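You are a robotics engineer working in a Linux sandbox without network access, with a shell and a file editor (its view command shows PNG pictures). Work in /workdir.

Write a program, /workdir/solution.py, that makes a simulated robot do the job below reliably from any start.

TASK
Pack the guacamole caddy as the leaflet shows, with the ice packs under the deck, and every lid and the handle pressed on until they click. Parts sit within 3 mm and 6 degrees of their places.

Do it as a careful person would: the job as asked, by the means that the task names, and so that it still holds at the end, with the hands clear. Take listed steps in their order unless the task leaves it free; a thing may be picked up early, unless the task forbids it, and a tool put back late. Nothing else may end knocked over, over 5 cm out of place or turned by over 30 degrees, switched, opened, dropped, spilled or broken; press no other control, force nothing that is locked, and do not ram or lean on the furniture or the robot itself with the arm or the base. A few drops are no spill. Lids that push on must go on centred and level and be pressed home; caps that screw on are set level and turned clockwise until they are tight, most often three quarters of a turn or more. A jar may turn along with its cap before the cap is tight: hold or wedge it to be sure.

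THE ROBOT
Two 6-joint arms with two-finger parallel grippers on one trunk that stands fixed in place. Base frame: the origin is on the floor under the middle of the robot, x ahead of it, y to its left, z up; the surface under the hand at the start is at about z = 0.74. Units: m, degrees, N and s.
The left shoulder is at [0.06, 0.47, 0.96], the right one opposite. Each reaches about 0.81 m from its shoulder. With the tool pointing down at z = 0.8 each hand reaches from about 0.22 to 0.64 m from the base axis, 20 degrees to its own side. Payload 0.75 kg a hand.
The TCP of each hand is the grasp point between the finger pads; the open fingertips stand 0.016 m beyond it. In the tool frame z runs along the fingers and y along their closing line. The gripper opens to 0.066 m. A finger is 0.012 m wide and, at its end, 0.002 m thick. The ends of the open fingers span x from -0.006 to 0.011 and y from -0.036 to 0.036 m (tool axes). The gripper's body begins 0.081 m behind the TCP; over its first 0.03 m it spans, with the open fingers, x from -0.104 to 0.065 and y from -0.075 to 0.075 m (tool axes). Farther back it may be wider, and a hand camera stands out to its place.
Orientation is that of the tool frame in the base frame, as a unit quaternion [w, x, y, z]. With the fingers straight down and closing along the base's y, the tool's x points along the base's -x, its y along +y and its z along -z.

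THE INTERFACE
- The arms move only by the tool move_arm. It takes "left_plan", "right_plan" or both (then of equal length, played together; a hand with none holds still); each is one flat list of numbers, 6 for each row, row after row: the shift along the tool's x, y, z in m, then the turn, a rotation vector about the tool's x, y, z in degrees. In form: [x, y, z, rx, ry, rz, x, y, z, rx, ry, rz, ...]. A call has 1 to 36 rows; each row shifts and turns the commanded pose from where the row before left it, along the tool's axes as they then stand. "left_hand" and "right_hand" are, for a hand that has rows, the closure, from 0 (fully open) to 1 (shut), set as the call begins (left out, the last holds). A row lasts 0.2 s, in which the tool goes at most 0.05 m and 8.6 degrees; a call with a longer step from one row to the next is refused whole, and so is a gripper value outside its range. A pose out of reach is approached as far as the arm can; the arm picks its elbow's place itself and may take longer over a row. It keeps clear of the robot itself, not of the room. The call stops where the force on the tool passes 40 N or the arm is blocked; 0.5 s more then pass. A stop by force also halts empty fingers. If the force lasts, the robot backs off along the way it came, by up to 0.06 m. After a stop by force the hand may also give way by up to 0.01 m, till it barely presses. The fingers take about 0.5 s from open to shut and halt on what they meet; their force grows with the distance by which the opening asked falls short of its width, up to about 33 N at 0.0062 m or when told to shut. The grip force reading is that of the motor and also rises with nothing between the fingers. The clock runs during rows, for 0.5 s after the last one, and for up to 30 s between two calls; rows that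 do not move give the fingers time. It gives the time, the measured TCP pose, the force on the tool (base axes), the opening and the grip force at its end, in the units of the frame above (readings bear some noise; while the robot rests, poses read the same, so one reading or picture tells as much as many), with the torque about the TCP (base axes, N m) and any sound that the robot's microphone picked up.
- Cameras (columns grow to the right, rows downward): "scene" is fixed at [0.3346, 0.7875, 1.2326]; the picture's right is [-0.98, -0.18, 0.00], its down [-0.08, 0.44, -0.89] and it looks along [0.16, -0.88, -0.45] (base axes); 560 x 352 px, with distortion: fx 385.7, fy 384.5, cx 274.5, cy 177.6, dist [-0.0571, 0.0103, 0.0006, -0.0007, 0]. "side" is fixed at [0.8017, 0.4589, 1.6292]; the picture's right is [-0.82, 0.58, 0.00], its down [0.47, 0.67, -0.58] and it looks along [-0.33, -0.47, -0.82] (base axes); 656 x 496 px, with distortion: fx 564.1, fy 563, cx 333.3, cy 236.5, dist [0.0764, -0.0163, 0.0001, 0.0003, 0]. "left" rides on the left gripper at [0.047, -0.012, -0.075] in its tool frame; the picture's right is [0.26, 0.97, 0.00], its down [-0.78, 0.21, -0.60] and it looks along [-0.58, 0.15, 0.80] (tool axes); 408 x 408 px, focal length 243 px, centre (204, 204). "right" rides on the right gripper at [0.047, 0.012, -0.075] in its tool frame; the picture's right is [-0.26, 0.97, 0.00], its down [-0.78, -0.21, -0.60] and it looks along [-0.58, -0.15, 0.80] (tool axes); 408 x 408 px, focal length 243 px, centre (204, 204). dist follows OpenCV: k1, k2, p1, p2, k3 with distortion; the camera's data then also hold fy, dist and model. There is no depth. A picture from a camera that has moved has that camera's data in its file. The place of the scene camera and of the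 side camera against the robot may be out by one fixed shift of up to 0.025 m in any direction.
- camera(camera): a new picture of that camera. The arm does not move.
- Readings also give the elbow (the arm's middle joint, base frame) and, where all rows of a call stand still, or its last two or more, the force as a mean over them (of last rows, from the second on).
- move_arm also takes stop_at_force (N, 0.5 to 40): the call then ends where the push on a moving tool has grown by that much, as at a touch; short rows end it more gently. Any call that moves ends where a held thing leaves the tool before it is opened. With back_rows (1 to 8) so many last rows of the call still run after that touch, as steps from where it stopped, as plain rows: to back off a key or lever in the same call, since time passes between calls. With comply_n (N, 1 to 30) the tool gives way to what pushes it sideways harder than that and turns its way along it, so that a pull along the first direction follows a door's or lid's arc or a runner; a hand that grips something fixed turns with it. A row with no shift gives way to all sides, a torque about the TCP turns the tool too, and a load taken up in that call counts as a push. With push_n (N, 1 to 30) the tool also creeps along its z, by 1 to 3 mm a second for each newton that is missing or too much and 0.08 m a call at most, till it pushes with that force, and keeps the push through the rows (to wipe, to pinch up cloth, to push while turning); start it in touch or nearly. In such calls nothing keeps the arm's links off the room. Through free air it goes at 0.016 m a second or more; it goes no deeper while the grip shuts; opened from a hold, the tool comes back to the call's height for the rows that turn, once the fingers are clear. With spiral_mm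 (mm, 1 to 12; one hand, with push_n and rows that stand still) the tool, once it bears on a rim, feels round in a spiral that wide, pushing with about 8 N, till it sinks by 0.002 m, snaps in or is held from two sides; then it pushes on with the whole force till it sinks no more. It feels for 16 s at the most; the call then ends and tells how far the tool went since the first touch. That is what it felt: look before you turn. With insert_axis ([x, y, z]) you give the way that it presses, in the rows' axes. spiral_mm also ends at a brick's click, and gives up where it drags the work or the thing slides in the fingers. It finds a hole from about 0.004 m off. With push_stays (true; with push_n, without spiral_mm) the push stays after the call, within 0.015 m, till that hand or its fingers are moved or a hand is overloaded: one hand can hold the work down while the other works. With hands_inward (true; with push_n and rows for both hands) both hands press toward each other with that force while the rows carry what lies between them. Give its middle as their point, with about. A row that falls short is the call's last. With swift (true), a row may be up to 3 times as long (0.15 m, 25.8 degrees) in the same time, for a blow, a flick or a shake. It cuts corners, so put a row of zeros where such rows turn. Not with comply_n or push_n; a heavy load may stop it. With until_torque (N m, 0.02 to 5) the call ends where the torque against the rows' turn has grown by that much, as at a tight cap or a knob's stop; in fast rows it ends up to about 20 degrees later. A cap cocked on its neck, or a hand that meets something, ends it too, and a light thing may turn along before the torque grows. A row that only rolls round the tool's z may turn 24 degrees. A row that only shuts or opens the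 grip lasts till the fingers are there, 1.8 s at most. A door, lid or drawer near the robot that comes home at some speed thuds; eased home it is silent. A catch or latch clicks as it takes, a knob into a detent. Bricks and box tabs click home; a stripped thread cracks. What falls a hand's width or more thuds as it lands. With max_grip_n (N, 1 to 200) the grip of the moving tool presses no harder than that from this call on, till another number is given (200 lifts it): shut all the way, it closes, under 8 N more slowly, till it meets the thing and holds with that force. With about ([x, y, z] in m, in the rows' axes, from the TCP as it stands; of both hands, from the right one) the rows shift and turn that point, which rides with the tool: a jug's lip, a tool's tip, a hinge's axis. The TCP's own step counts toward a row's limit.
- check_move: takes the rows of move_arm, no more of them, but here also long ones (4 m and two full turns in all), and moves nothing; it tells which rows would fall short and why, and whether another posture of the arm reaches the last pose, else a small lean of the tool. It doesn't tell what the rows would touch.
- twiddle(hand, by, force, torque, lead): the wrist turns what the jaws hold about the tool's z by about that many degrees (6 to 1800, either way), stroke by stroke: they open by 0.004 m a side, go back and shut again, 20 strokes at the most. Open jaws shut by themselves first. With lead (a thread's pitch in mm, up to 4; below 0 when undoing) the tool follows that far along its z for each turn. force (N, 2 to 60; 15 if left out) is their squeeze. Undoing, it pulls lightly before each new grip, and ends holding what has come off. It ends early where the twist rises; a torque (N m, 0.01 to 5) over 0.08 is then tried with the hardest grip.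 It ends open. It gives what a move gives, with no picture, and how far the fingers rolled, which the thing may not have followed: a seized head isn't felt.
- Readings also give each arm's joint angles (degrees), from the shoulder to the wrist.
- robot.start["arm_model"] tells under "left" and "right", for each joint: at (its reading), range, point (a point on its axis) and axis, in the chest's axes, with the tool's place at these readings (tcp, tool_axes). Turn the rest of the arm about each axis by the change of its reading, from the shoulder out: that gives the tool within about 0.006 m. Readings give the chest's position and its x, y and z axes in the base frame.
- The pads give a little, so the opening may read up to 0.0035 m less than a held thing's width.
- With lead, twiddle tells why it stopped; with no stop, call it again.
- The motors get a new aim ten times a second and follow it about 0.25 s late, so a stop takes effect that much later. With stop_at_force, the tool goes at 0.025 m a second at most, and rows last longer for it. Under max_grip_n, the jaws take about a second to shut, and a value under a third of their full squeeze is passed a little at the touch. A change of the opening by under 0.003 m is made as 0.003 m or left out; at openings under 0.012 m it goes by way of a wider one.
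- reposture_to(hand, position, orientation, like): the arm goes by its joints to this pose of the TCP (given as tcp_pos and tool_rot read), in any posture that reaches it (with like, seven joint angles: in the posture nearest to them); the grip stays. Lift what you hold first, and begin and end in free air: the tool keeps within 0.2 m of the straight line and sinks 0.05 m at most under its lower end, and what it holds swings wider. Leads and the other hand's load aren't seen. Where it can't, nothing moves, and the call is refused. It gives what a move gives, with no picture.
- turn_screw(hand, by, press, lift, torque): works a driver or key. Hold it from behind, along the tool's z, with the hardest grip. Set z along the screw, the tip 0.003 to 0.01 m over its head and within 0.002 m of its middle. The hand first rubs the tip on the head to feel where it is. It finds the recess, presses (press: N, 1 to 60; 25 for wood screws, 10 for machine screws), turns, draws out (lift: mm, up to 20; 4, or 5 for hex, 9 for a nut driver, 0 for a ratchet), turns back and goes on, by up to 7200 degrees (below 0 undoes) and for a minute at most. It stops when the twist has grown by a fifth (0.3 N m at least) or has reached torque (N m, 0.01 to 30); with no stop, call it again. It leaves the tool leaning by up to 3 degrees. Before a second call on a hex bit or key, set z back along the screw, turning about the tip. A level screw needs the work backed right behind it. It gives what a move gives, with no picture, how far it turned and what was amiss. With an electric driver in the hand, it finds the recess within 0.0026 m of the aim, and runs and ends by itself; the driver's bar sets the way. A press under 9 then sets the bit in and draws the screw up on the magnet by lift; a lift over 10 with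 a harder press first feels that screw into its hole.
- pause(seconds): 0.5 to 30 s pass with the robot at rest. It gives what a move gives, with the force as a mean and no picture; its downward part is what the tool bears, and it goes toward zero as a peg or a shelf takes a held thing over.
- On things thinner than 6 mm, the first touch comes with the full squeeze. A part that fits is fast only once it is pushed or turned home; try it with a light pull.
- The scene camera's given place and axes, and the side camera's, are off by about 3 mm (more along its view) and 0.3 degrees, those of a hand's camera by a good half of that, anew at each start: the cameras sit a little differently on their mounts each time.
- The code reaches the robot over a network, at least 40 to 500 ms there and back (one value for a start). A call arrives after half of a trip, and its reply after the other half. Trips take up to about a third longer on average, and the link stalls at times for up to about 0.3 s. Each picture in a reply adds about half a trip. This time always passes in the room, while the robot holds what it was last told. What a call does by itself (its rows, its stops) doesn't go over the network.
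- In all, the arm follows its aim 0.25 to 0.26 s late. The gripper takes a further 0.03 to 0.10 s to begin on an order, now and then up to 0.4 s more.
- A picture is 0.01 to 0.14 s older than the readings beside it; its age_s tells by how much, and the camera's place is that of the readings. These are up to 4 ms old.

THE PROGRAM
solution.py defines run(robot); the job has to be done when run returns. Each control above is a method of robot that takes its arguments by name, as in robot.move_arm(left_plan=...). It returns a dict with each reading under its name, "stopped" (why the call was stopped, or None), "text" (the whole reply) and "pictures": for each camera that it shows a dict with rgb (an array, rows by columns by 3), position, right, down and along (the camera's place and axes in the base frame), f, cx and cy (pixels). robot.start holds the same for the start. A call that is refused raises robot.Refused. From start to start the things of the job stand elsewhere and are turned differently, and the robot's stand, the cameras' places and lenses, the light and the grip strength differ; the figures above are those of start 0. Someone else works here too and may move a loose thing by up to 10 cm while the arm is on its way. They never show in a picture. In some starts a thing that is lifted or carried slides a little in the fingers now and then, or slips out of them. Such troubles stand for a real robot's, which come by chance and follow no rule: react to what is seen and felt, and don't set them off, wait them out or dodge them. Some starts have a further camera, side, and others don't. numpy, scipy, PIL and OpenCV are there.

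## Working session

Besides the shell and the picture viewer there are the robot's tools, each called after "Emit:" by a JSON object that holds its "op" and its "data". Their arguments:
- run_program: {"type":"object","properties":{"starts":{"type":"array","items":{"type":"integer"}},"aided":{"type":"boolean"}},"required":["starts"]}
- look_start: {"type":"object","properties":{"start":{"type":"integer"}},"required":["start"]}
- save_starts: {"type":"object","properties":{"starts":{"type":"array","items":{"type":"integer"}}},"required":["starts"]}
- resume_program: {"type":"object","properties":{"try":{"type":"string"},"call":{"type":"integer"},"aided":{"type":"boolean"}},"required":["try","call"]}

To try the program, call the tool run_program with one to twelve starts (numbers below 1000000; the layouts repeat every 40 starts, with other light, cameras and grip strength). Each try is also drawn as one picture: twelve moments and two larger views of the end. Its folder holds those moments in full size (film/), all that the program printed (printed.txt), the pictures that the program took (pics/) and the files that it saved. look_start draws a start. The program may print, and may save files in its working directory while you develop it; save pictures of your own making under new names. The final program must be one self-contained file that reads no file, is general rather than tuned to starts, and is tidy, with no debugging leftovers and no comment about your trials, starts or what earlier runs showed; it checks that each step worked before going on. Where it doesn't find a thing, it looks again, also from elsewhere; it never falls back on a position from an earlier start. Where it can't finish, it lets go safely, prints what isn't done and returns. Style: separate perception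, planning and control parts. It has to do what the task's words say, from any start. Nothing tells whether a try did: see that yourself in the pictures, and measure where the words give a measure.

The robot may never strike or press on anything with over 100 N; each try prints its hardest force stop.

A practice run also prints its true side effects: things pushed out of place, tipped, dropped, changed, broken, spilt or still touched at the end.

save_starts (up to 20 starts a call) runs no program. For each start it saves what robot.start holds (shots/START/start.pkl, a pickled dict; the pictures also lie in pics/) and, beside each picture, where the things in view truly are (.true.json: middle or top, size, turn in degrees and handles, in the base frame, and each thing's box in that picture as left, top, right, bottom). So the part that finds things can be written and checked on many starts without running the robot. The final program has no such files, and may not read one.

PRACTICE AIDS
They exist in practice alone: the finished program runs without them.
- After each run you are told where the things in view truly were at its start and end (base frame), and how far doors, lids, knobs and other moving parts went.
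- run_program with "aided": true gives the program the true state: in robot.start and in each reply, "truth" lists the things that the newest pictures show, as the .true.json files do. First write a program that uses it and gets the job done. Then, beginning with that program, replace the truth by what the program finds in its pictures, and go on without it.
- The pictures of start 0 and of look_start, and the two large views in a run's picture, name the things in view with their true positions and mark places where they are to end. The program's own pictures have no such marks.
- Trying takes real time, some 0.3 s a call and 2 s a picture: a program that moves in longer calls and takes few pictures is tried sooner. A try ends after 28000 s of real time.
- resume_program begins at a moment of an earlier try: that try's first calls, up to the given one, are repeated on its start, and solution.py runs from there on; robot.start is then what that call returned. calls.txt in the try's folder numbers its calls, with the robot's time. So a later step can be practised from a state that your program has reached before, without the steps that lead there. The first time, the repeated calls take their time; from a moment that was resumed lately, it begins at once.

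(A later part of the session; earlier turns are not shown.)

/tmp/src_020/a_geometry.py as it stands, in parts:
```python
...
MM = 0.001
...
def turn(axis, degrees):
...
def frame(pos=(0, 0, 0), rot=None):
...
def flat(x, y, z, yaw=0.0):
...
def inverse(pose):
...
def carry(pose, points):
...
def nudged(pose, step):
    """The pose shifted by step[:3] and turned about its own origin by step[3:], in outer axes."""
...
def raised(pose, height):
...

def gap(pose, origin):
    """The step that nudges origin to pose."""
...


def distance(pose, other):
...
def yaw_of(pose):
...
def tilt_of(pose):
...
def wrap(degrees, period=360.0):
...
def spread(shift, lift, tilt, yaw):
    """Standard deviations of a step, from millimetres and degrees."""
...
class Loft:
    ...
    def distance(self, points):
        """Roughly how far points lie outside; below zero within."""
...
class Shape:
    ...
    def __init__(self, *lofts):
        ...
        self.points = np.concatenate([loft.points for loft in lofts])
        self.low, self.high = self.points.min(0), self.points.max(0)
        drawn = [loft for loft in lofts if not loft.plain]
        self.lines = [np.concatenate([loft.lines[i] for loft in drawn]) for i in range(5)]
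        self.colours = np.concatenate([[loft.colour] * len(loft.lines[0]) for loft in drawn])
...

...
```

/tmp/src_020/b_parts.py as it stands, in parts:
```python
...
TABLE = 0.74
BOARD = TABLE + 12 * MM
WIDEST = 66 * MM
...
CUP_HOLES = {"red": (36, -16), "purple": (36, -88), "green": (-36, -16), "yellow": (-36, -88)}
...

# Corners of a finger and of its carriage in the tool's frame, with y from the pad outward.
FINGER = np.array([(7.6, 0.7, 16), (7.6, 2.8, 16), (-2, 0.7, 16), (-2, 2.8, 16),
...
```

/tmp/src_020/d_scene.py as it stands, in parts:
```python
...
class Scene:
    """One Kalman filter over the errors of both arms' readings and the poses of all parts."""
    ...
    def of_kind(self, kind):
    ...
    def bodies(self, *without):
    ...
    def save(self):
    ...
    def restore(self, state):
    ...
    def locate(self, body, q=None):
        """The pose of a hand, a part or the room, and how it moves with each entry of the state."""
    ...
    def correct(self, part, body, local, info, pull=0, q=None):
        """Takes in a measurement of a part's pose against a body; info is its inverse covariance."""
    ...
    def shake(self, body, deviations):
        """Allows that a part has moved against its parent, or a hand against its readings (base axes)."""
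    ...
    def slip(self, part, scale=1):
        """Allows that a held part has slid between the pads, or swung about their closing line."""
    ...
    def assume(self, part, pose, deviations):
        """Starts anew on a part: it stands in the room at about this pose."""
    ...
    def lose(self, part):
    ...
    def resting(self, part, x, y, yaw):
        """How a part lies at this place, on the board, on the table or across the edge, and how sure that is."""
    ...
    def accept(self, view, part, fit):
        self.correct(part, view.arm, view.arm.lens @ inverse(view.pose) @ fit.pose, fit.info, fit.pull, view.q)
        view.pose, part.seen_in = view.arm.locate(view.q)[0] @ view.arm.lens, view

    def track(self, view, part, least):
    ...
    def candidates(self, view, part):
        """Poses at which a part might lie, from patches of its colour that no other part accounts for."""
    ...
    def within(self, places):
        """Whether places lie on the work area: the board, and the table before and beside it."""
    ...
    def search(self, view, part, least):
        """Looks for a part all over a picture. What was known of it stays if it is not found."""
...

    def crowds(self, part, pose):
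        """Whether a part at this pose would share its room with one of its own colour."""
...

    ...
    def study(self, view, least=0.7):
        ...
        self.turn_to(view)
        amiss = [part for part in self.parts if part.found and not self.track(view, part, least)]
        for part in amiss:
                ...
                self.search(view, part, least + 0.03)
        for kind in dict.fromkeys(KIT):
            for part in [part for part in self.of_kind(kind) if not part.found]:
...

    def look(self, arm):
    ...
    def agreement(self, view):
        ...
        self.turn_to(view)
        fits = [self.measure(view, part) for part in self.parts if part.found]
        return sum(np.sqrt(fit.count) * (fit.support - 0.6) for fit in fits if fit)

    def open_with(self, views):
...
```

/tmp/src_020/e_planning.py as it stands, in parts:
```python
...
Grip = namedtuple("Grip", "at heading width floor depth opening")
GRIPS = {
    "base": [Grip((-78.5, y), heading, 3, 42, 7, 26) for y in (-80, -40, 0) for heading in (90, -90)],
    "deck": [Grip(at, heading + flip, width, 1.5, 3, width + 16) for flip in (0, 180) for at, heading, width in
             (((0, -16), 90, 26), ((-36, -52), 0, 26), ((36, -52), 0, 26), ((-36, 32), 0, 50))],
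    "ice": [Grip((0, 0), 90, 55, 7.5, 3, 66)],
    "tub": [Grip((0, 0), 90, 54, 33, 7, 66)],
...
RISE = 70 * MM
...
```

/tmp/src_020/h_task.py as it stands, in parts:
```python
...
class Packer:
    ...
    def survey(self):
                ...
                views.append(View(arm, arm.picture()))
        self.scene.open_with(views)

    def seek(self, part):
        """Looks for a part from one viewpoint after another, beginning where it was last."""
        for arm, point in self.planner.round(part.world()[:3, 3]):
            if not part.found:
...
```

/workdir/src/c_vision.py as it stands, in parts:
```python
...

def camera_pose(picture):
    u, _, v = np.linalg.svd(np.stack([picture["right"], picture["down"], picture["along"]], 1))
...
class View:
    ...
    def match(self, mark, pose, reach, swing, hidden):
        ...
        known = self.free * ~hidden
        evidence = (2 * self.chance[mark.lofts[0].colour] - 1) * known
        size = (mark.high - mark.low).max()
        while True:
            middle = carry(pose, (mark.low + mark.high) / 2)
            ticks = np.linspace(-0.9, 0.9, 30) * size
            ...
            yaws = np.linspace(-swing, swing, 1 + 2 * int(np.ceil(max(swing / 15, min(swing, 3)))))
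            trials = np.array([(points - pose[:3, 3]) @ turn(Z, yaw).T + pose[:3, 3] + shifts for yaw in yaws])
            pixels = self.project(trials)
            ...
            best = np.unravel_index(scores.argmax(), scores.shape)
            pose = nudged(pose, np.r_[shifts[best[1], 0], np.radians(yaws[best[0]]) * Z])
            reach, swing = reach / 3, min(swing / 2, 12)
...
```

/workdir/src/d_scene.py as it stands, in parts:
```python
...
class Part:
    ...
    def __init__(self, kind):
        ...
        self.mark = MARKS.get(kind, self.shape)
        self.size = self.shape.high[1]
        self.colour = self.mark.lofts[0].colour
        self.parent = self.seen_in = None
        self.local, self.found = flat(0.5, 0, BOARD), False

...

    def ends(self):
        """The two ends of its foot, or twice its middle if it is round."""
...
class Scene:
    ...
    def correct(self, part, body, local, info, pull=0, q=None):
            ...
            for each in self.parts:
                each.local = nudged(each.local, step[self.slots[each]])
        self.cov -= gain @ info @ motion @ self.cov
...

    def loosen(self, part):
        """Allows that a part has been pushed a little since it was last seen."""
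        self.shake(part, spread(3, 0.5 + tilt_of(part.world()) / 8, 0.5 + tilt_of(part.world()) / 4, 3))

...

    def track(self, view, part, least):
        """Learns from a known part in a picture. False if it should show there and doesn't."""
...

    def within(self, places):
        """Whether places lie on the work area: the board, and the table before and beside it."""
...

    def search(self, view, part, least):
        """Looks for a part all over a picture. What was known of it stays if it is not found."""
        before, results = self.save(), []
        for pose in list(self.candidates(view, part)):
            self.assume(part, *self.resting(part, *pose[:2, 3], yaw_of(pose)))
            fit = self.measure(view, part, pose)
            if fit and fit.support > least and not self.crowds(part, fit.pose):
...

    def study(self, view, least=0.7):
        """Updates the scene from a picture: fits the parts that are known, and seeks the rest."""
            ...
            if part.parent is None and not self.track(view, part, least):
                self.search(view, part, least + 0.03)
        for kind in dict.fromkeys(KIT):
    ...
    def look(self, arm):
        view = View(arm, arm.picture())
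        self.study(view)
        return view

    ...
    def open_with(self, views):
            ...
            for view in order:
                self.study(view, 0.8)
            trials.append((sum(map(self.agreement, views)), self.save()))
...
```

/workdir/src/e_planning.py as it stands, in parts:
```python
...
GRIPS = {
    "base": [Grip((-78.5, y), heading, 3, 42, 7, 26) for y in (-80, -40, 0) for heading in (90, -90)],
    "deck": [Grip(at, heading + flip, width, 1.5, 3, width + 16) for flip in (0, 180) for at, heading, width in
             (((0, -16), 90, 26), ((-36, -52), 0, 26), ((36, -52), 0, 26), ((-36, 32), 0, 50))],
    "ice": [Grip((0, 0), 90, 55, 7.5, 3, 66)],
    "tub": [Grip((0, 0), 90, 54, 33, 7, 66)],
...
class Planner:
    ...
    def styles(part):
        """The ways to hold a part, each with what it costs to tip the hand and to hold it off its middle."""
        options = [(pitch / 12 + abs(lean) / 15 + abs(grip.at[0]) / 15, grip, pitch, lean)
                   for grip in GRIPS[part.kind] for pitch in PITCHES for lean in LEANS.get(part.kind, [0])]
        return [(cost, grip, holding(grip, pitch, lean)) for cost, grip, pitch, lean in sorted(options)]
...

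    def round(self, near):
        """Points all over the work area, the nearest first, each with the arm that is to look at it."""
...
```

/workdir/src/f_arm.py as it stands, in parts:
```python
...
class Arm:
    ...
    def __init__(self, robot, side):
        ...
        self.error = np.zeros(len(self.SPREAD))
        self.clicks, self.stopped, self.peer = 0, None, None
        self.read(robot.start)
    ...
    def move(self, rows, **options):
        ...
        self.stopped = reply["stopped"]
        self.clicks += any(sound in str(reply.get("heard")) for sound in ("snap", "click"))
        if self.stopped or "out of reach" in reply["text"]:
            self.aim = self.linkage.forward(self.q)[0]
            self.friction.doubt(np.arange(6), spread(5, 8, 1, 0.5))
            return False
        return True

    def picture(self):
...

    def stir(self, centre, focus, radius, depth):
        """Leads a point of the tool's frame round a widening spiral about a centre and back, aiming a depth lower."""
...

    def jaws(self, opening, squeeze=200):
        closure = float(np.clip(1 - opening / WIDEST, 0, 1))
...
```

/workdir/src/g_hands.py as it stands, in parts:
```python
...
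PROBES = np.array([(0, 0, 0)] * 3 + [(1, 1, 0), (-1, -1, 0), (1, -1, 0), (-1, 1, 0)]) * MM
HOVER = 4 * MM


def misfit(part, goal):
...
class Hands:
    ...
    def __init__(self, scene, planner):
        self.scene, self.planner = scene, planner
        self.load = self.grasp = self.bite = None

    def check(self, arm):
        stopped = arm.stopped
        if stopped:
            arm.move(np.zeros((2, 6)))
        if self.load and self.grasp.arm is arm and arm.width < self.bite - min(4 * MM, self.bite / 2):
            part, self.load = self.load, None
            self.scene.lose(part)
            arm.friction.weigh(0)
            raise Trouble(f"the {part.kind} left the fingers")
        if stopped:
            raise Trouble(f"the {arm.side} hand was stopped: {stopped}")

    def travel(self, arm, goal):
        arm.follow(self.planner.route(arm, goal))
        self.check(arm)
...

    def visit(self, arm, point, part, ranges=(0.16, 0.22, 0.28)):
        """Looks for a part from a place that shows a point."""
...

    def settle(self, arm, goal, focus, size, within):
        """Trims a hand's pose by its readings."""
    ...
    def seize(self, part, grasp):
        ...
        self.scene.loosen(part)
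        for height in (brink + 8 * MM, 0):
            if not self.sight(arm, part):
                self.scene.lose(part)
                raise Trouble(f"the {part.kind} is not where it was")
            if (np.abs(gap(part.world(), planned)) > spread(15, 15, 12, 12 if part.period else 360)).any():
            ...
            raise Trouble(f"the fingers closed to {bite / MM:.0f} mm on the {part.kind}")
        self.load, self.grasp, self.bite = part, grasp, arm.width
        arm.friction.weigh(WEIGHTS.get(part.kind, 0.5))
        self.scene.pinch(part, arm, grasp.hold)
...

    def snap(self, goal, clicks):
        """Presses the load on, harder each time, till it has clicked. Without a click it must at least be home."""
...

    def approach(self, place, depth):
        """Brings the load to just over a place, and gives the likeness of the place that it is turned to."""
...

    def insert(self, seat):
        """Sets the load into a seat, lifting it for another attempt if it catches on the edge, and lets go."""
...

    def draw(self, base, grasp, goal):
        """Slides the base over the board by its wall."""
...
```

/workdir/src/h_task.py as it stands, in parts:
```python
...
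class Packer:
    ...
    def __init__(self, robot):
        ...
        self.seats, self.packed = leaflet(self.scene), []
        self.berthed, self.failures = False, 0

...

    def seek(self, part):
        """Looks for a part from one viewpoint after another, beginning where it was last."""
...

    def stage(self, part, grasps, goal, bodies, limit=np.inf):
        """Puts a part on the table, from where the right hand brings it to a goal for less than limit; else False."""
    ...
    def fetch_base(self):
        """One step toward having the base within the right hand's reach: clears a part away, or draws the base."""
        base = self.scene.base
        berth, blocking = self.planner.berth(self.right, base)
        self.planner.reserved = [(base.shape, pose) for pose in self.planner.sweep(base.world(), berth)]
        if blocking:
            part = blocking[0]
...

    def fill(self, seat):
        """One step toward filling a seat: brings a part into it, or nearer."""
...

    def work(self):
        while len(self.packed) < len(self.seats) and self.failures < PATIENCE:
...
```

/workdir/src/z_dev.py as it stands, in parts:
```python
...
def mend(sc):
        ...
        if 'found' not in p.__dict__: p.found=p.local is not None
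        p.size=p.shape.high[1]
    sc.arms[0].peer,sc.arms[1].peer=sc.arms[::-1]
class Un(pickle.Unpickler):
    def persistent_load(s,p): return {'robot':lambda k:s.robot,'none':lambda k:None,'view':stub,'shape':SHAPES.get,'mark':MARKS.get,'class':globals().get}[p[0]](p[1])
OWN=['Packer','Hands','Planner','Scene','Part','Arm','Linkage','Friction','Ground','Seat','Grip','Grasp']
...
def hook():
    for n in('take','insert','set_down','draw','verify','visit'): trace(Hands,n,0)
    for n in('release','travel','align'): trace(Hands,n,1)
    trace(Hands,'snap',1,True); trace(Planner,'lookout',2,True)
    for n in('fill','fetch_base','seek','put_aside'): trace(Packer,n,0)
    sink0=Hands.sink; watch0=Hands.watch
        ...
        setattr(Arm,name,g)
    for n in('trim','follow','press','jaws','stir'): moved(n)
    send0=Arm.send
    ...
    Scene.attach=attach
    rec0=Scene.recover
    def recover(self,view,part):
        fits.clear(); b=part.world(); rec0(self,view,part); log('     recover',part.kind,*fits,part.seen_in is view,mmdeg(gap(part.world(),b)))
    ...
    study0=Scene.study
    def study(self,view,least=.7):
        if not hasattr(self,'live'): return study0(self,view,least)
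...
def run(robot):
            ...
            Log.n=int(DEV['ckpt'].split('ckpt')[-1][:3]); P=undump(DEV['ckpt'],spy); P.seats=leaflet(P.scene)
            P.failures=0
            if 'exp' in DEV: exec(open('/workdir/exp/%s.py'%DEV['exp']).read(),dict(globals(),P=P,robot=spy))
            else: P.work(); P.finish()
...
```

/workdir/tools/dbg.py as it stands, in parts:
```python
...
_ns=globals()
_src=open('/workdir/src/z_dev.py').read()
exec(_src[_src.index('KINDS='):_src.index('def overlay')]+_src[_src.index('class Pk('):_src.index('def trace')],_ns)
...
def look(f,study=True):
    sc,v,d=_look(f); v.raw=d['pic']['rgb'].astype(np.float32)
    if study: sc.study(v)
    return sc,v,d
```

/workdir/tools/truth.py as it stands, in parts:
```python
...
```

View /workdir/view/a.png

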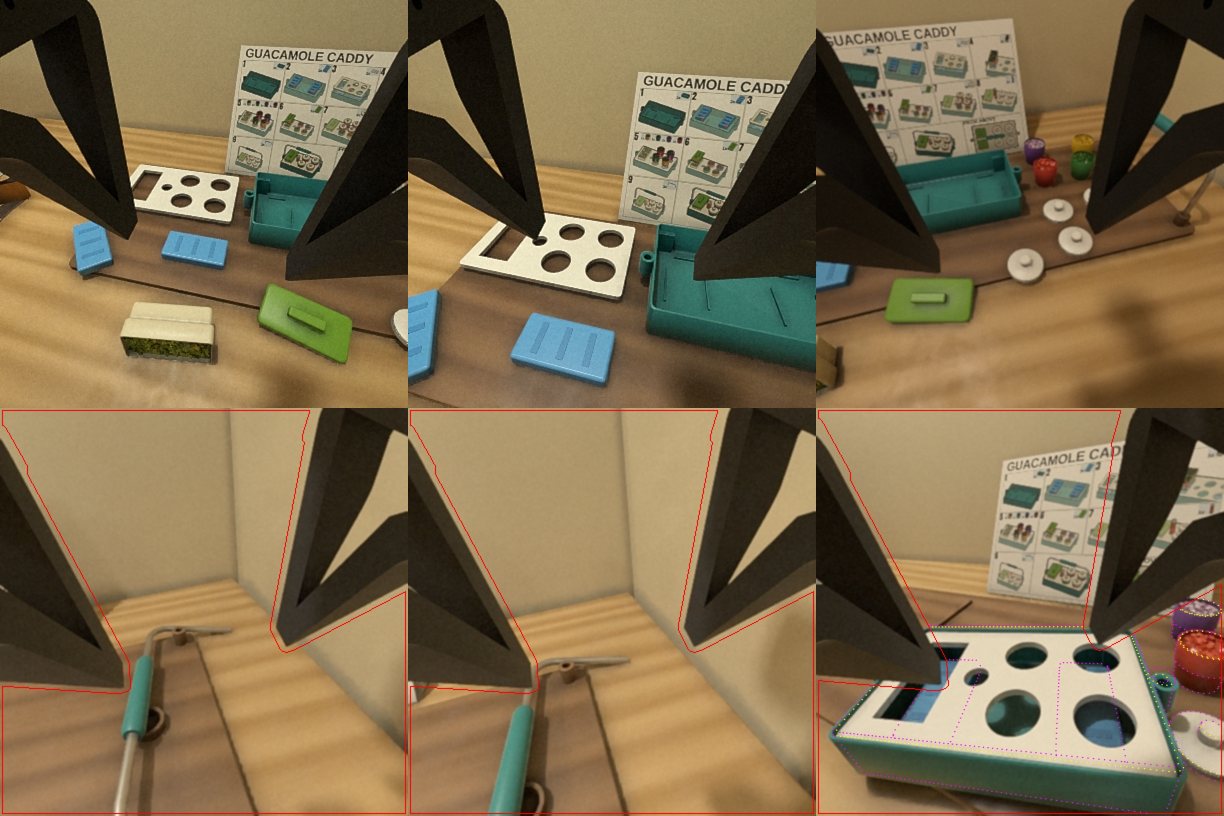

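```bash
cd /workdir && python - <<'EOF'
import re
def sub(f,a,b,n=1):
    s=open('src/'+f).read(); assert s.count(a)>=1,(f,a); assert n!=1 or s.count(a)==1,(f,a,s.count(a)); open('src/'+f,'w').write(s.replace(a,b))
# geometry
sub('a_geometry.py','''        self.low, self.high = self.points.min(0), self.points.max(0)
''','''        self.low, self.high = self.points.min(0), self.points.max(0)
        self.middle, self.colour = (self.low + self.high) / 2, lofts[0].colour
''')
sub('a_geometry.py','''def gap(pose, origin):''','''def swung(pose, point, degrees):
    """The pose turned about the vertical through a point."""
    return flat(*point, degrees) @ frame(-point) @ pose


def gap(pose, origin):''')
# vision
sub('c_vision.py','self.chance[mark.lofts[0].colour]','self.chance[mark.colour]')
sub('c_vision.py','middle = carry(pose, (mark.low + mark.high) / 2)','middle = carry(pose, mark.middle)')
sub('c_vision.py','(points - pose[:3, 3]) @ turn(Z, yaw).T + pose[:3, 3] + shifts','(points - middle) @ turn(Z, yaw).T + middle + shifts')
sub('c_vision.py','pose = nudged(pose, np.r_[shifts[best[1], 0], np.radians(yaws[best[0]]) * Z])','pose = frame(shifts[best[1], 0]) @ swung(pose, middle, yaws[best[0]])')
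# arm
s=open('src/f_arm.py').read(); a=s.index('    def stir('); b=s.index('    def jaws(')
s=s[:a]+'''    def grope(self):
        """Bears straight down on what is held, and feels round for the hole that it is meant for."""
        self.move(np.zeros((2, 6)), push_n=6, spiral_mm=6, insert_axis=(-self.world()[2, :3]).tolist())
        self.stopped = None
        self.forget_aim()

'''+s[b:]
s=s.replace('''            self.aim = self.linkage.forward(self.q)[0]
            self.friction.doubt(np.arange(6), spread(5, 8, 1, 0.5))
            return False
        return True
''','''            self.forget_aim()
            return False
        return True

    def forget_aim(self):
        """Starts anew from where the hand is, after the robot has chosen its own aim."""
        self.aim = self.linkage.forward(self.q + self.friction.lead(self.q, np.zeros(6)))[0]
        self.friction.doubt(np.arange(6), spread(4, 6, 0.8, 0.5))
''')
open('src/f_arm.py','w').write(s)
sub('z_dev.py',"'jaws','stir')","'jaws','grope')")
sub('b_parts.py','''# Corners of a finger''','''# By how many degrees a part that has fallen over is tipped about its y axis.
FALLS = {"tub": [83], "handle": [90], "shaker": [90], "lid": [140], "cover": [150],
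         **{colour: [85, 180] for colour in CUP_HOLES}}

# Corners of a finger''')
f='d_scene.py'
sub(f,'''        self.size = self.shape.high[1]
        self.colour = self.mark.lofts[0].colour
        self.parent = self.seen_in = None
''','''        self.size, self.colour = self.shape.high[1], self.mark.colour
        self.parent = self.seen_in = self.missed_in = None
''')
sub(f,'''    def ends(self):''','''    def nudge(self, step):
        """Corrects its pose. A round part is never spun about its axis, as no picture can tell that."""
        axis = self.local[:3, 2] * (self.period == 0)
        self.local = nudged(self.local, step - np.r_[0, 0, 0, axis * (axis @ step[3:])])

    def toppled(self):
        return tilt_of(self.world()) > 50

    def ends(self):''')
sub(f,'each.local = nudged(each.local, step[self.slots[each]])','each.nudge(step[self.slots[each]])')
sub(f,'''        self.shake(part, spread(3, 0.5 + tilt_of(part.world()) / 8, 0.5 + tilt_of(part.world()) / 4, 3))''',
'''        tilt = min(tilt_of(part.world()), 20)
        self.shake(part, spread(3, 0.5 + tilt / 8, 0.5 + tilt / 4, 3))''')
sub(f,'''    def loosen(self, part):''','''    def tie(self, part, carrier, local):
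        """Takes in that a part has clicked into its place on a carrier."""
        self.shake(part, spread(3, 3, 3, 3))
        self.correct(part, carrier, local, np.diag(spread(0.3, 0.3, 0.3, 0.5) ** -2))

    def loosen(self, part):''')
s=open('src/'+f).read(); a=s.index('    def track('); b=s.index('    def within(')
s=s[:a]+'''    def refit(self, view, part, first, allow, amount):
        """A clearly better fit than the first, once a greater move has been allowed for; else the first."""
        before = self.save()
        allow(part, amount)
        fit = self.measure(view, part)
        if fit and fit.support > max(first.support + 0.03, 0.72) and fit.count > 0.7 * first.count:
            return fit
        self.restore(before)
        return first

    def track(self, view, part, least):
        """Learns from a known part in a picture. False if it should show there and doesn't."""
        fit = self.measure(view, part)
        if fit and part.parent in self.arms:
            fit = self.refit(view, part, fit, self.slip, 8)
        if fit and fit.support > least:
            self.accept(view, part, fit)
        elif fit and fit.support < 0.55 and fit.count > 30:
            part.missed_in = view
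            return False
        return True

    def recover(self, view, part):
        """Tries again on a part that didn't fit where it was expected."""
        first = self.measure(view, part)
        for deviations in (spread(4, 4, 6, 6), spread(10, 10, 15, 15)) if first else ():
            fit = self.refit(view, part, first, self.shake, deviations)
            if fit is not first:
                return self.accept(view, part, fit)

    def patches(self, view, part, mark, height):
        """Where a mark's colour shows and no other part accounts for it, taking it to be at this height."""
        places = view.ground(height)
        patches = (view.chance[mark.colour] * view.free > 0.5) & self.within(places)
        for other in self.parts:
            if other.found and other is not part and other.colour == mark.colour:
                patches &= ~grown(view.silhouette(other.shape, other.world()), 3)
        _, _, stats, centres = cv2.connectedComponentsWithStats(np.uint8(grown(~grown(~patches, 1), 2)))
        area = np.sort(mark.high - mark.low)[1:].prod()
        for index in np.argsort(-stats[1:, 4])[:6] + 1:
            place = places[round(centres[index, 1]), round(centres[index, 0])]
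            if stats[index, 4] > 0.15 * area * (view.focal / np.linalg.norm(place - view.pose[:3, 3])) ** 2:
                yield place

    def standing(self, view, part):
        """Guesses at where a part stands on the board or the table, each with how far it may be off."""
        length = (part.mark.high - part.mark.low).max()
        for place in self.patches(view, part, part.mark, BOARD + part.mark.middle[2]):
            pose = self.resting(part, *place[:2], 0)[0]
            hidden = self.hidden(view, part, pose)
            rough = view.match(part.mark, flat(*pose[:3, 3]), 0.4 * length, min(part.period / 2, 90), hidden)[0]
            nearest = yaw_of(part.world()) + wrap(yaw_of(rough) - yaw_of(part.world()), 180)
            for yaw in range(0, max(part.period, 1), 180):
                pose = self.resting(part, *rough[:2, 3], nearest + yaw)[0]
                pose, share, contrast = view.match(part.mark, pose, 0.15 * length, 10 * (part.period > 0), hidden)
                if share > 0.6 and contrast > 0.2 and self.within(pose[:3, 3]):
                    yield self.resting(part, *pose[:2, 3], yaw_of(pose))

    def fallen(self, view, part):
        """Guesses at a part that fell: below where it was last, or anywhere on top of others, upright or toppled."""
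        last, deviations = part.world(), spread(7, 9, 9, 9)
        for drop in np.arange(0, last[2, 3] - TABLE + 6 * MM, 12 * MM):
            yield raised(last, -drop), deviations
        marks = dict.fromkeys([part.mark, part.shape if part.kind == "tub" else part.mark])
        for mark, tip, level in product(marks, [0, *FALLS.get(part.kind, [])], TABLE + np.arange(6, 100, 25) * MM):
            attitude = frame(rot=turn(Y, tip))
            attitude = frame(-carry(attitude, mark.middle)) @ attitude
            period, length = 360 if tip % 180 else part.period, (mark.high - mark.low).max()
            for place in self.patches(view, part, mark, level - carry(attitude, part.shape.points)[:, 2].min()):
                hidden = self.hidden(view, part, frame(place))
                rough = view.match(mark, frame(place) @ attitude, 0.4 * length, min(period / 2, 90), hidden)[0]
                for yaw in range(0, max(period, 1), 180):
                    pose = swung(rough, carry(rough, mark.middle), yaw)
                    pose, share, contrast = view.match(mark, pose, 0.15 * length, 15 * (period > 0), hidden)
                    if share > 0.5 and contrast > 0.1:
                        yield pose, deviations

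'''+s[b:]
s=s.replace('''    def search(self, view, part, least):
        """Looks for a part all over a picture. What was known of it stays if it is not found."""
        before, results = self.save(), []
        for pose in list(self.candidates(view, part)):
            self.assume(part, *self.resting(part, *pose[:2, 3], yaw_of(pose)))
''','''    def search(self, view, part, guesses, least):
        """Finds a part by the guess that fits a picture best. What was known of it stays if none does."""
        before, results = self.save(), []
        for pose, deviations in list(guesses(view, part)):
            self.assume(part, pose, deviations)
''')
s=s.replace('self.search(view, part, least + 0.03)','self.search(view, part, self.standing, least + 0.06)')
s=s.replace('def study(self, view, least=0.7):','def study(self, view, least):')
s=s.replace('''        self.study(view)
        return view''','''        self.study(view, 0.63)
        return view''')
s=s.replace('self.study(view, 0.8)','self.study(view, 0.78)').replace('''            self.study(view)
''','''            self.study(view, 0.68)
''')
open('src/'+f,'w').write(s)
sub('z_dev.py','def study(self,view,least=.7):','def study(self,view,least):')
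sub('z_dev.py',"        p.size=p.shape.high[1]\n","        p.size=p.shape.high[1]; p.__dict__.setdefault('missed_in',None)\n")
EOF
sed -i 's/if study: sc.study(v)/if study: sc.study(v,.63)/' tools/dbg.py
cat > tools/t_fall.py <<'EOF'
from dbg import *
import sys
def rum(sc,v,p,d=None):
    F=[]; m0=Scene.measure
    def measure(self,view,part,start=None):
        r=m0(self,view,part,start)
        if r: F.append((r.support,r.count,tilt_of(r.pose),carry(r.pose,part.shape.middle)*1000))
        return r
    Scene.measure=measure; t0=time.time(); sc.search(v,p,sc.fallen,.72); Scene.measure=m0
    F.sort(key=lambda f:-f[0])
    print(p.kind,p.found,'%d fits %.1fs'%(len(F),time.time()-t0),*['%.2f/%d/t%.0f/%s'%(a,b,c,np.round(e).astype(int)) for a,b,c,e in F[:4]],'T',[(t['centre'],t['tilt']) for t in (d or {}).get('truth') or [] if kind_of(t)==p.kind][:2])
if __name__=='__main__':
    ims=[]
    for f in sys.argv[2:]:
        sc,v,d=look(f+'.pkl'); p=next((p for p in sc.of_kind(sys.argv[1]) if not p.found),None)
        if p is None: print(f,'found by plain search')
        else: rum(sc,v,p,d)
        ims.append(overlay(v,sc.bodies(),1))
    cv2.imwrite('/workdir/view/a.png',np.hstack(ims))
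EOF
cd tools; python t_fall.py deck 020_start4/look368 020_start4/look370 020_start4/look373; python t_fall.py handle 020_start5/look630 020_start5/look632 020_start5/look634 020_start5/look636
```

```text
deck True 13 fits 3.5s 0.89/47/t0/[517 -71 739] 0.89/433/t0/[512 -72 800] 0.87/445/t0/[512 -72 800] 0.87/458/t0/[512 -72 800] T [([0.512, -0.081, 0.8], 0)]
deck True 12 fits 4.7s 0.89/294/t0/[512 -72 801] 0.89/310/t0/[512 -72 800] 0.84/33/t2/[518 -71 740] 0.82/340/t0/[513 -72 800] T [([0.512, -0.081, 0.8], 0)]
deck True 12 fits 3.5s 0.94/216/t0/[512 -71 800] 0.94/221/t0/[513 -72 799] 0.93/225/t0/[512 -71 800] 0.93/221/t0/[513 -72 799] T [([0.512, -0.081, 0.8], 0)]
handle True 17 fits 3.7s 0.83/103/t91/[ 621 -338  778] 0.81/129/t91/[ 607 -462  780] 0.81/98/t91/[ 650 -332  756] 0.81/107/t101/[ 608 -340  794] T [([0.614, -0.46, 0.762], 78)]
handle True 19 fits 3.2s 0.90/54/t93/[ 630 -338  777] 0.89/56/t97/[ 615 -343  796] 0.88/95/t81/[ 625 -460  761] 0.82/53/t91/[ 648 -331  756] T [([0.614, -0.46, 0.762], 78)]
handle False 11 fits 2.4s 0.54/97/t5/[ 596 -460  807] 0.53/98/t3/[ 594 -457  818] 0.50/96/t3/[ 595 -458  879] 0.49/96/t3/[ 595 -455  902] T [([0.614, -0.46, 0.762], 78)]
handle True 12 fits 2.5s 0.84/102/t97/[ 604 -457  791] 0.81/123/t86/[ 624 -336  773] 0.80/114/t87/[ 614 -459  776] 0.80/119/t85/[ 637 -339  764] T [([0.614, -0.46, 0.762], 78)]
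```

```bash
cd /workdir && for s in 2 3 6 7; do echo -n "$s: "; grep -c "'snap'" runs/020_start$s/log.txt; grep -B3 -A2 "'snap'" runs/020_start$s/log.txt | tail -7 | grep -E "press|SINK|snap'" | sed -E 's/ +/ /g' | cut -c1-120; done
```

```text
2: 6
 #873 press 9 moved [0.1 0.4 2.7] err [ 0.1 0.4 2.7 -0.2 0.3 -0.1] F [-4.9 -4.9 -2.8] w 20.7
 #874 press 14 moved [-0.2 -0.4 -2.8] err [-0.2 -0.4 -2.8 -0.3 0.4 -0. ] F [5.9 4. 5.1] w 20.7
 #875 press 20 moved [-0.2 -0.2 -0.1] err [-0.2 -0.2 -0.1 -0. 0.2 0. ] F [-1.3 -1.2 0.2] w 20.7
 !call 876 move_arm None ['snap']
 #876 press 26 moved [ 0.3 -0.1 -1. ] err [ 0.3 -0.1 -1. -0. -0. -0. ] F [ 1.8 -0.2 -3. ] w 20.7
3: 6
 #633 press 9 moved [ 0. -0. -0.2] err [ 0. -0. -0.2 0. -0. 0. ] F [2.1 1.7 4.8] w 20.6
 #634 press 14 moved [-0.4 0.1 0.2] err [-0.4 0.1 0.2 0. -0. -0. ] F [-1.8 -2.4 -0.7] w 20.6
 !call 635 move_arm None ['snap']
 #635 press 20 moved [-0.1 -0.3 -1.1] err [-0.1 -0.3 -1.1 -0. 0.2 0. ] F [ 4. 1.4 -0.8] w 20.6
6: 6
 #595 press 9 moved [-0.2 -0.1 -0. ] err [-0.2 -0.1 -0. -0.1 -0.1 0.1] F [-1.7 -0.6 0.7] w 20.6
 #596 press 14 moved [ 0.2 0.1 -0.1] err [ 0.2 0.1 -0.1 0. -0. -0.1] F [-2.5 0.2 2.6] w 20.6
 !call 597 move_arm None ['snap']
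 #597 press 20 moved [-0.3 -0.3 -1.3] err [-0.3 -0.3 -1.3 -0. -0.1 -0. ] F [-0.2 -0.2 -2.9] w 20.6
7: 6
 #737 press 9 moved [-0.2 -0.1 -0. ] err [-0.2 -0.1 -0. 0. 0.1 0. ] F [1.2 0.4 3.9] w 20.7
 #738 press 14 moved [-0.3 -0.3 0. ] err [-0.3 -0.3 0. -0.1 0. 0.1] F [4.7 3.3 4.3] w 20.7
 !call 739 move_arm None ['snap']
 #739 press 20 moved [ 0.1 -0.1 -1.1] err [ 0.1 -0.1 -1.1 0.1 0.2 0. ] F [ 4.8 2.5 -0.4] w 20.7
```

```bash
cd /workdir && cat > tools/ed.py <<'EOF'
def sub(f,a,b,n=1):
    p='/workdir/src/'+f; s=open(p).read(); assert s.count(a)==n,(f,a,s.count(a)); open(p,'w').write(s.replace(a,b))
def cut(f,a,b,new):
    p='/workdir/src/'+f; s=open(p).read(); assert s.count(a)==1,(f,a,s.count(a)); i=s.index(a); j=s.index(b,i) if b else len(s); open(p,'w').write(s[:i]+new+s[j:])
EOF
cd tools && python - <<'EOF'
from ed import *
f='d_scene.py'
cut(f,'    def search(','    def crowds(','''    def search(self, views, part, guesses, least):
        """Finds a part by the guess that fits some pictures best. What was known of it stays if none does."""
        before, results = self.save(), []
        for view, pose, deviations in [(view, *guess) for view in views for guess in guesses(view, part)]:
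            self.assume(part, pose, deviations)
            fit = self.measure(view, part, pose)
            if fit and fit.support > least and not self.crowds(part, fit.pose):
                self.accept(view, part, fit)
                fits = [fit]
                for other in views:
                    if other is not view and (fit := self.measure(other, part)):
                        fits.append(fit)
                        if fit.support > least:
                            self.accept(other, part, fit)
                results.append((merit(fits), self.save()))
            self.restore(before)
        best, state = max(results, key=lambda result: result[0], default=(0, None))
        if best > 0:
            self.restore(state)
        part.seen_in = views[-1] if best > 0 else None

''')
sub(f,'self.search(view, part, self.standing','self.search([view], part, self.standing',2)
sub(f,'''        fits = [self.measure(view, part) for part in self.parts if part.found]
        return sum(np.sqrt(fit.count) * (fit.support - 0.6) for fit in fits if fit)
''','''        return merit(self.measure(view, part) for part in self.parts if part.found)
''')
sub('c_vision.py','''def camera_pose(picture):''','''def merit(fits):
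    return sum(np.sqrt(fit.count) * (fit.support - 0.6) for fit in fits if fit)


def camera_pose(picture):''')
f='f_arm.py'
sub(f,'self.clicks, self.stopped, self.peer = 0, None, None','self.clicked, self.stopped, self.peer = False, None, None')
sub(f,'self.clicks += any(','self.clicked |= any(')
f='g_hands.py'
cut(f,'    def check(self, arm):','    def travel(','''    def check(self, arm):
        stopped = arm.stopped
        if stopped:
            arm.move(np.zeros((2, 6)))
        if self.load and self.grasp.arm is arm and arm.width < self.bite - min(4 * MM, self.bite / 2):
            part, self.load = self.load, None
            self.scene.lose(part)
            arm.friction.weigh(0)
            self.lift(arm, 50 * MM)
            raise Trouble(f"the {part.kind} left the fingers")
        if stopped:
            raise Trouble(f"the {arm.side} hand was stopped: {stopped}")

''')
cut(f,'    def visit(','    def settle(','''    def visit(self, arm, point, ranges):
        """Takes a hand's camera to a new place that shows a point, and gives that hand; None if there is none."""
        if self.load and self.grasp.arm is arm:
            arm = arm.peer
        else:
            self.park(arm.peer)
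        pose = next((pose for pose in self.planner.viewpoints(arm, point, ranges)
                     if distance(pose, arm.world()) > 60 * MM), None)
        if pose is None:
            return None
        if arm.width < WIDEST - 3 * MM:
            self.lift(arm, 20 * MM)
            arm.jaws(WIDEST)
        self.travel(arm, pose)
        return arm

    def seek(self, part):
        """Looks for a part from one viewpoint after another, and makes sure of a find from a second one."""
        scene = self.scene
        for arm, point in self.planner.round(part.centre()):
            if part.found:
                return
            if not (arm := self.visit(arm, point, FAR)):
                continue
            views = [scene.look(arm)]
            if not part.found:
                scene.search(views, part, scene.fallen, 0.72)
            if part.found and (arm := self.visit(self.planner.nearer(part.centre()), part.centre(), NEAR)):
                views.append(scene.look(arm))
                scene.lose(part)
                scene.search(views, part, scene.fallen, 0.7)
        if not part.found:
            raise Trouble(f"the {part.kind} is nowhere to be seen")

''')
sub(f,'HOVER = 4 * MM\n','HOVER = 4 * MM\nNEAR, FAR = (0.16, 0.22, 0.28), (0.2, 0.25, 0.3)\n')
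sub(f,'''        for height in (brink + 8 * MM, 0):
            if not self.sight(arm, part):
                self.scene.lose(part)
''','''        seen = False
        for height in (brink + 8 * MM, 0):
            seen |= self.sight(arm, part)
            if part.missed_in is self.scene.views[arm] is not part.seen_in or not (seen or height):
                self.scene.lose(part)
''')
sub(f,'''        self.load, self.grasp, self.bite = part, grasp, arm.width
''','''        self.load, self.grasp, self.bite, arm.clicked = part, grasp, arm.width, False
''')
cut(f,'    def snap(','    def approach(','''    def snap(self, goal):
        """Presses the load on, harder each time, till it has clicked. Without a click it must at least be home."""
        part, arm = self.load, self.grasp.arm
        for newtons in (9, 14, 20, 26, 32):
            if not arm.clicked:
                arm.press(newtons, part.world()[:3, 3])
                self.check(arm)
        return arm.clicked or above(part, goal) < 0.5 * MM

''')
cut(f,'    def insert(','    def draw(','''    def attempt(self, seat, goal):
        """Lowers the load into a seat once, and tells whether it went home."""
        part, arm, near = self.load, self.grasp.arm, min(seat.depth / 3, 3 * MM)
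        arm.glide(raised(goal(), seat.depth + HOVER) @ inverse(part.local), 8 * MM)
        self.check(arm)
        self.align(seat.carrier, goal, seat.depth + HOVER)
        self.sink(goal(), seat.depth - 3 * MM)
        self.scene.shake(self.scene.base, spread(1, 0, 0, 0.4))
        if seat.snaps:
            return (arm.clicked or above(part, goal()) < seat.depth - 2.5 * MM) and self.snap(goal())
        if part.kind == "ice" and near < above(part, goal()) < seat.depth + HOVER:
            arm.grope()
            self.scene.shake(self.scene.base, spread(4, 0, 0, 1.5))
            self.check(arm)
        return above(part, goal()) < near

    def insert(self, seat):
        """Sets the load into a seat, lifting it for another attempt if it catches on the edge, and lets go."""
        part = self.load
        self.scene.shake(self.scene.base, spread(0.5, 0, 0, 0.2))
        like = self.approach(lambda: place_of(seat), seat.depth)
        self.watch(seat.carrier)
        for probe in PROBES:
            if self.attempt(seat, lambda: place_of(seat) @ frame(probe) @ like):
                return self.release(self.scene.base)
            self.scene.slip(part)
        raise Trouble(f"the {part.kind} sticks {above(part, place_of(seat)) / MM:.0f} mm above its place")

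    def seated(self, part, seat):
        """Whether a part that isn't held is in its seat: by its look, or by the click if the seat has a catch."""
        if seat.snaps:
            return self.grasp.arm.clicked and self.last is part and distance(part.world(), place_of(seat)) < 8 * MM
        return not fault(part, seat)

    def verify(self, part, seat):
        """Makes sure that a part sits in its seat, and notes that it does."""
        arm, scene = self.grasp.arm, self.scene
        scene.attach(part, scene.base)
        if seat.snaps and arm.clicked:
            yaw = yaw_of(inverse(place_of(seat)) @ part.world())
            scene.tie(part, seat.carrier, seat.pose @ flat(0, 0, 0, yaw - wrap(yaw, part.period or 1)))
            return
        seen = self.sight(arm, part)
        for _ in range(2):
            if not seen or fault(part, seat):
                scene.shake(part, SETTLED)
                seen = self.visit(arm, part.centre(), NEAR) and self.sight(arm, part)
        if not seen:
            scene.lose(part)
            raise Trouble(f"the {part.kind} is not to be seen in its place")
        if fault(part, seat):
            raise Trouble(fault(part, seat))
        scene.level(part, seat.carrier, seat.pose[2, 3])

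''')
sub(f,'self.load = self.grasp = self.bite = None','self.load = self.last = self.grasp = self.bite = None')
sub(f,'''        self.load, self.grasp, self.bite, arm.clicked = part, grasp, arm.width, False
''','''        self.load = self.last = part
        self.grasp, self.bite, arm.clicked = grasp, arm.width, False
''')
sub('d_scene.py','''    def toppled(self):''','''    def centre(self):
        return carry(self.world(), self.shape.middle)

    def toppled(self):''')
f='e_planning.py'
cut(f,'    def round(',None,'''    def nearer(self, point):
        return min(self.scene.arms, key=lambda arm: np.linalg.norm(point - arm.linkage.shoulder))

    def round(self, near):
        """Points all over the work area, the nearest first, each with the arm that is to look at it."""
        points = carry(self.scene.ground.board, list(product((-0.27, -0.1, 0.06), np.linspace(-0.44, 0.44, 6), [0.02])))
        points = np.r_[[(*near[:2], BOARD + 0.02)] * 2, points]
        return [(self.nearer(point), point) for point in sorted(points, key=lambda point: np.linalg.norm(point - near))]
''')
sub(f,'''    "ice": [Grip((0, 0), 90, 55, 7.5, 3, 66)],''','''    "ice": [Grip((0, 0), 90, 55, 7.5, 3, 66), Grip((0, 0), 90, 55, 10, 3, 60)],''')
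sub(f,'''    "base": [Grip((-78.5, y), heading, 3, 42, 7, 26) for y in (-80, -40, 0) for heading in (90, -90)],''',
'''    "base": [Grip((-78.5, y), heading, 3, floor, depth, opening) for y in (-80, -40, 0) for heading in (90, -90)
             for floor, depth, opening in ((42, 7, 26), (53, 2, 10))],''')
sub(f,'''each with what it costs to tip the hand and to hold it off its middle."""
        options = [(pitch / 12 + abs(lean) / 15 + abs(grip.at[0]) / 15, grip, pitch, lean)
''','''each with what it costs to tip the hand, hold it off its middle or come narrow."""
        options = [(pitch / 12 + abs(lean) / 15 + abs(grip.at[0]) / 15 + 4 * (grip.opening - grip.width < 8),
                    grip, pitch, lean)
''')
f='h_task.py'
cut(f,'    def seek(','    def stage(','')
sub(f,'self.berthed, self.failures = False, 0','self.part, self.berthed, self.failures = None, False, 0')
cut(f,'    def fill(','    def work(','''    def pick_up(self, part, seat):
        """Takes a part for its seat, or first puts it where it is easier to take from."""
        goal, grasps = place_of(seat), self.planner.grasps(part, self.scene.arms)
        grasp = self.planner.transfer(part, grasps, goal)
        limit = grasp.cost - 2 if grasp else np.inf
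        if limit > 9 and self.stage(part, grasps, goal, self.scene.bodies(part), limit):
            return
        if grasp is None:
            self.berthed = self.planner.stretch(self.right, self.scene.base.world()) < 0.59
            raise Trouble(f"the {part.kind} can't be reached")
        self.hands.take(part, grasp)

    def fill(self, seat):
        """One step toward filling a seat: brings a part into it, or nearer."""
        part = self.part = self.part or min((each for each in self.scene.of_kind(seat.kind) if each not in self.packed),
                                            key=lambda each: (not each.found, each.world()[0, 3]))
        self.hands.seek(part)
        if self.hands.load or not self.hands.seated(part, seat):
            if not self.hands.load:
                self.pick_up(part, seat)
            if not self.hands.load:
                return
            self.hands.insert(seat)
        self.hands.verify(part, seat)
        self.packed.append(part)
        self.part, self.failures = None, 0

    def step(self):
        seat, load = self.seats[len(self.packed)], self.hands.load
        if self.scene.ground is None:
            self.survey()
        elif load and (self.failures % 2 == 0 or load is not self.part):
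            self.put_aside()
        elif not self.berthed:
            self.fetch_base()
        else:
            self.fill(seat)

''')
sub(f,'''        base = self.scene.base
        berth, blocking''','''        base = self.scene.base
        for part in self.scene.parts:
            self.hands.seek(part)
        berth, blocking''')
sub('z_dev.py',"for n in('take','insert','set_down','draw','verify','visit'): trace(Hands,n,0)","for n in('take','insert','set_down','draw','verify','visit'): trace(Hands,n,0)")
sub('z_dev.py',"('fill','fetch_base','seek','put_aside')","('fill','fetch_base','put_aside')")
sub('z_dev.py',"    rec0=Scene.recover\n","""    srch0=Scene.search
    def search(self,views,part,guesses,least):
        if guesses.__name__=='standing': return srch0(self,views,part,guesses,least)
        fits.clear(); srch0(self,views,part,guesses,least); log('  #%d FALLEN'%Log.n,part.kind,len(views),part.found,part.centre()*1000,'tilt',tilt_of(part.world()),*sorted(fits,key=lambda f:-float(f.split('/')[1]))[:5],[(t['centre'],t['tilt']) for t in Log.last.get('truth') or [] if next((v for n,v in KINDS.items() if n in t['name']),0)==part.kind and np.linalg.norm(t['centre']-part.centre())<.1])
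        cv2.imwrite('fall%03d.jpg'%Log.n,np.hstack([(v.refresh(),overlay(v,self.bodies(),1))[1] for v in views]))
    Scene.search=search
    gr0=Hands.attempt
    def attempt(self,seat,goal):
        Log.groped=0; r=gr0(self,seat,goal)
        if Log.groped: log(' #%d FEEL'%Log.n,self.load.kind,'left',above(self.load,goal())*1000)
        return r
    Hands.attempt=attempt
    gp0=Arm.grope
    def grope(self): Log.groped=1; gp0(self)
    Arm.grope=grope
    rec0=Scene.recover
""")
sub('z_dev.py',"            P.failures=0\n","            P.failures=0; P.__dict__.setdefault('part',None); P.hands.__dict__.setdefault('last',None)\n")
sub('z_dev.py',"    sc.arms[0].peer,sc.arms[1].peer=sc.arms[::-1]\n","    sc.arms[0].peer,sc.arms[1].peer=sc.arms[::-1]\n    for a in sc.arms: a.__dict__.setdefault('clicked',False)\n")
sub('t_fall.py'.replace('t_fall.py','../tools/t_fall.py'),'sc.search(v,p,','sc.search([v],p,')
EOF
cat t_plan.py
```

```text
from dbg import *
import truth as T
class G(Ground):
    def __init__(s,b): s.board=b; s.bare=s.GRID[...,0]>b[0,3]-.39
def build(s):
    st=T.start(s); A=[Arm(Fake(st),k) for k in('left','right')]; sc=Scene(A); A[0].peer,A[1].peer=A[::-1]
    ts=T.things(s); dk=[t for t in ts if 'deck' in t['name']][0]['centre']; sc.ground=G(flat(dk[0]-.06,dk[1]-.295,.74))
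    ts=[t for t in ts if kind_of(t) not in(None,'base','board')]+[dict(name='caddy',centre=[dk[0]-.03,dk[1]-.295,.7805],tilt=0,yaw=-90)]
    for t in ts:
        k=kind_of(t); p=next(p for p in sc.of_kind(k) if not p.found); po=sc.resting(p,*t['centre'][:2],t['yaw']+(90 if k in('deck','base','handle') else 0))[0]
        if k=='deck': po[2,3]=.761
        p.local=po; p.found=True
    return sc,Planner(sc)
def desc(g,pose):
    t=pose@g.hold; h=g.hold
    return '%s%.0f/%.0f'%(g.arm.side[0],np.degrees(np.arccos(-h[2,2])),g.cost)
def run(s):
    t0=time.time(); sc,pl=build(s); L,R=sc.arms; base=sc.parts[0]; out=[]
    miss=[p.kind for p in sc.parts if not p.found]
    if miss: print(s,'no truth',miss); return
    goal,block=pl.berth(R,base); out.append('base%s %.0f %.3f'%((goal-base.world())[:2,3].round(2),yaw_of(goal),pl.stretch(R,goal)))
    pl.reserved=[(base.shape,p) for p in pl.sweep(base.world(),goal)]
    def grasps(p): return pl.grasps(p,[L,R])
    def relay(p,to,bodies):
        r=pl.relay(p,grasps(p),R,to,bodies)
        if not r: out.append('FAIL-relay-'+p.kind); return
        out.append('%s>%s%s'%(p.kind,desc(r[0],p.world()),r[1][:2,3].round(2))); p.local=r[1]
    for p in block: relay(p,goal@flat(0,.082,.04,90),[])
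    g=pl.transfer(base,pl.grasps(base,[R]),goal); out.append(desc(g,goal) if g else 'FAIL-drag'); base.local=goal; pl.reserved=[]
    done=[]
    for seat in leaflet(sc):
        p=next(p for p in sc.of_kind(seat.kind) if p not in done); to=seat.carrier.world()@seat.pose
        g=pl.transfer(p,grasps(p),to)
        if not g or g.cost>11:
            relay(p,to,sc.bodies(p)); g=pl.transfer(p,grasps(p),to)
        out.append(p.kind[:3]+':'+desc(g,to) if g else 'FAIL-'+p.kind); p.local=to; done.append(p)
    print(s,'%.0fs'%(time.time()-t0),*out,flush=True)
for s in map(int,sys.argv[1:]): run(s)
```

```bash
cd /workdir/tools && python - <<'EOF'
from ed import *
f='d_scene.py'
sub(f,'''        self.parent = self.seen_in = self.missed_in = None
        self.local, self.found = flat(0.5, 0, BOARD), False''','''        self.parent = self.seen_in = None
        self.local, self.found, self.missed = flat(0.5, 0, BOARD), False, False''')
cut(f,'    def track(','    def recover(','''    def track(self, view, part, least):
        """Learns from a known part in a picture, or notes that it should show there and doesn't."""
        fit = self.measure(view, part)
        if fit and part.parent in self.arms:
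            fit = self.refit(view, part, fit, self.slip, 8)
        part.missed = bool(fit) and fit.support < 0.55 and fit.count > 30
        if fit and fit.support > least:
            self.accept(view, part, fit)

''')
sub(f,'''        view.pose, part.seen_in = view.arm.locate(view.q)[0] @ view.arm.lens, view
''','''        view.pose, part.seen_in, part.missed = view.arm.locate(view.q)[0] @ view.arm.lens, view, False
''')
cut(f,'        amiss = [part for','        for kind in dict.fromkeys','''        known = [part for part in self.parts if part.found]
        for part in known:
            self.track(view, part, least)
        for part in known:
            if part.missed and part.parent is None:
                self.track(view, part, least)
                if part.missed:
                    self.search([view], part, self.standing, least + 0.06)
''')
sub('g_hands.py','if part.missed_in is self.scene.views[arm] is not part.seen_in or not (seen or height):','if part.missed or not (seen or height):')
sub('z_dev.py',"setdefault('missed_in',None)","setdefault('missed',False)")
f='h_task.py'
sub(f,'''        for part in self.scene.parts:
            self.hands.seek(part)
        berth, blocking''','''        for part in (self.hands.last or base, base):
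            self.hands.seek(part)
        berth, blocking''')
sub(f,'''        self.scene.open_with(views)
''','''        self.scene.open_with(views)
        for part in self.scene.parts:
            with suppress(Trouble):
                self.hands.seek(part)
''')
sub(f,'''        if self.hands.load or not self.hands.seated(part, seat):
            if not self.hands.load:
                self.pick_up(part, seat)
            if not self.hands.load:
                return
            self.hands.insert(seat)
''','''        if not self.hands.load and not self.hands.seated(part, seat):
            self.pick_up(part, seat)
            if not self.hands.load:
                return
        if self.hands.load:
            self.hands.insert(seat)
''')
EOF
python t_plan.py 11 | cut -c1-700; python - <<'EOF'
import truth as T
for t in T.things(11): print(t['name'][:14],t['centre'][:2],end='; ')
EOF
```

```text
11 11s base[-0.11 -0.02] 20 0.616 tub>r5/3[ 0.36 -0.37] cover>r0/2[ 0.36 -0.52] r5/9 ice>l0/2[0.33 0.02] ice:r5/6 ice>l30/7[ 0.33 -0.13] ice:r15/8 deck>l35/10[0.38 0.08] dec:r15/9 tub:r10/7 red:r20/7 FAIL-relay-purple FAIL-purple gre:r15/6 yel:r39/9 cov:r15/5 lid:r15/5 lid:r15/4 lid:r0/3 lid:r0/4 sha:r15/5 han:r18/4
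blue ice pack [0.506, 0.301]; blue ice pack [0.494, 0.062]; white cup deck [0.7, 0.145]; guacamole tub [0.511, -0.09]; red tomato cup [0.68, -0.355]; purple onion c [0.772, -0.347]; green cilantro [0.68, -0.44]; yellow corn cu [0.748, -0.424]; orange chili s [0.64, -0.505]; green tub cove [0.478, -0.244]; white cup lid [0.596, -0.355]; white cup lid [0.596, -0.442]; white cup lid [0.509, -0.355]; white cup lid [0.522, -0.474]; carrying handl [0.64, -0.558]; 
```

```bash
cd /workdir/tools && cat > x.py <<'EOF'
import sys; sys.argv=sys.argv[:1]
from t_plan import *
sc,pl=build(11); L,R=sc.arms; p=sc.of_kind('purple')[0]; sc.of_kind('red')[0].found=False
for pitch in (35,39,42,45,48):
    g=GRIPS['purple'][0]; h=holding(g,pitch,0); o=[]
    for az in range(-30,51,5):
        pose=flat(*p.world()[:3,3],az)@h; st=pl.strain(R,pose,RISE)
        if st<99:
            rs=[(pl.hand_room(pose,.066,[(q.shape,q.world())])*1000,q.kind[:3]) for q in sc.parts if q.found and q is not p]; o.append('%d:%.1f/%.0f%s'%(az,st,*min(rs)))
    print(pitch,*o)
for q in sc.parts:
    if q.found and q is not p and distance(q.world(),p.world())<.2:
        q.found=False; print(q.kind,[desc(g,p.world()) for g in pl.grasps(p,[R])][:3],'own',[desc(g,q.world()) for g in (setattr(q,'found',True),pl.grasps(q,[R]))[1]][:2])
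EOF
python x.py
```

```text
35
39
42
45
48 5:5.1/1yel 10:4.6/1yel
green [] own ['r15/4', 'r20/4']
yellow [] own ['r39/6', 'r35/6']
lid [] own ['r0/1', 'r5/1']
```

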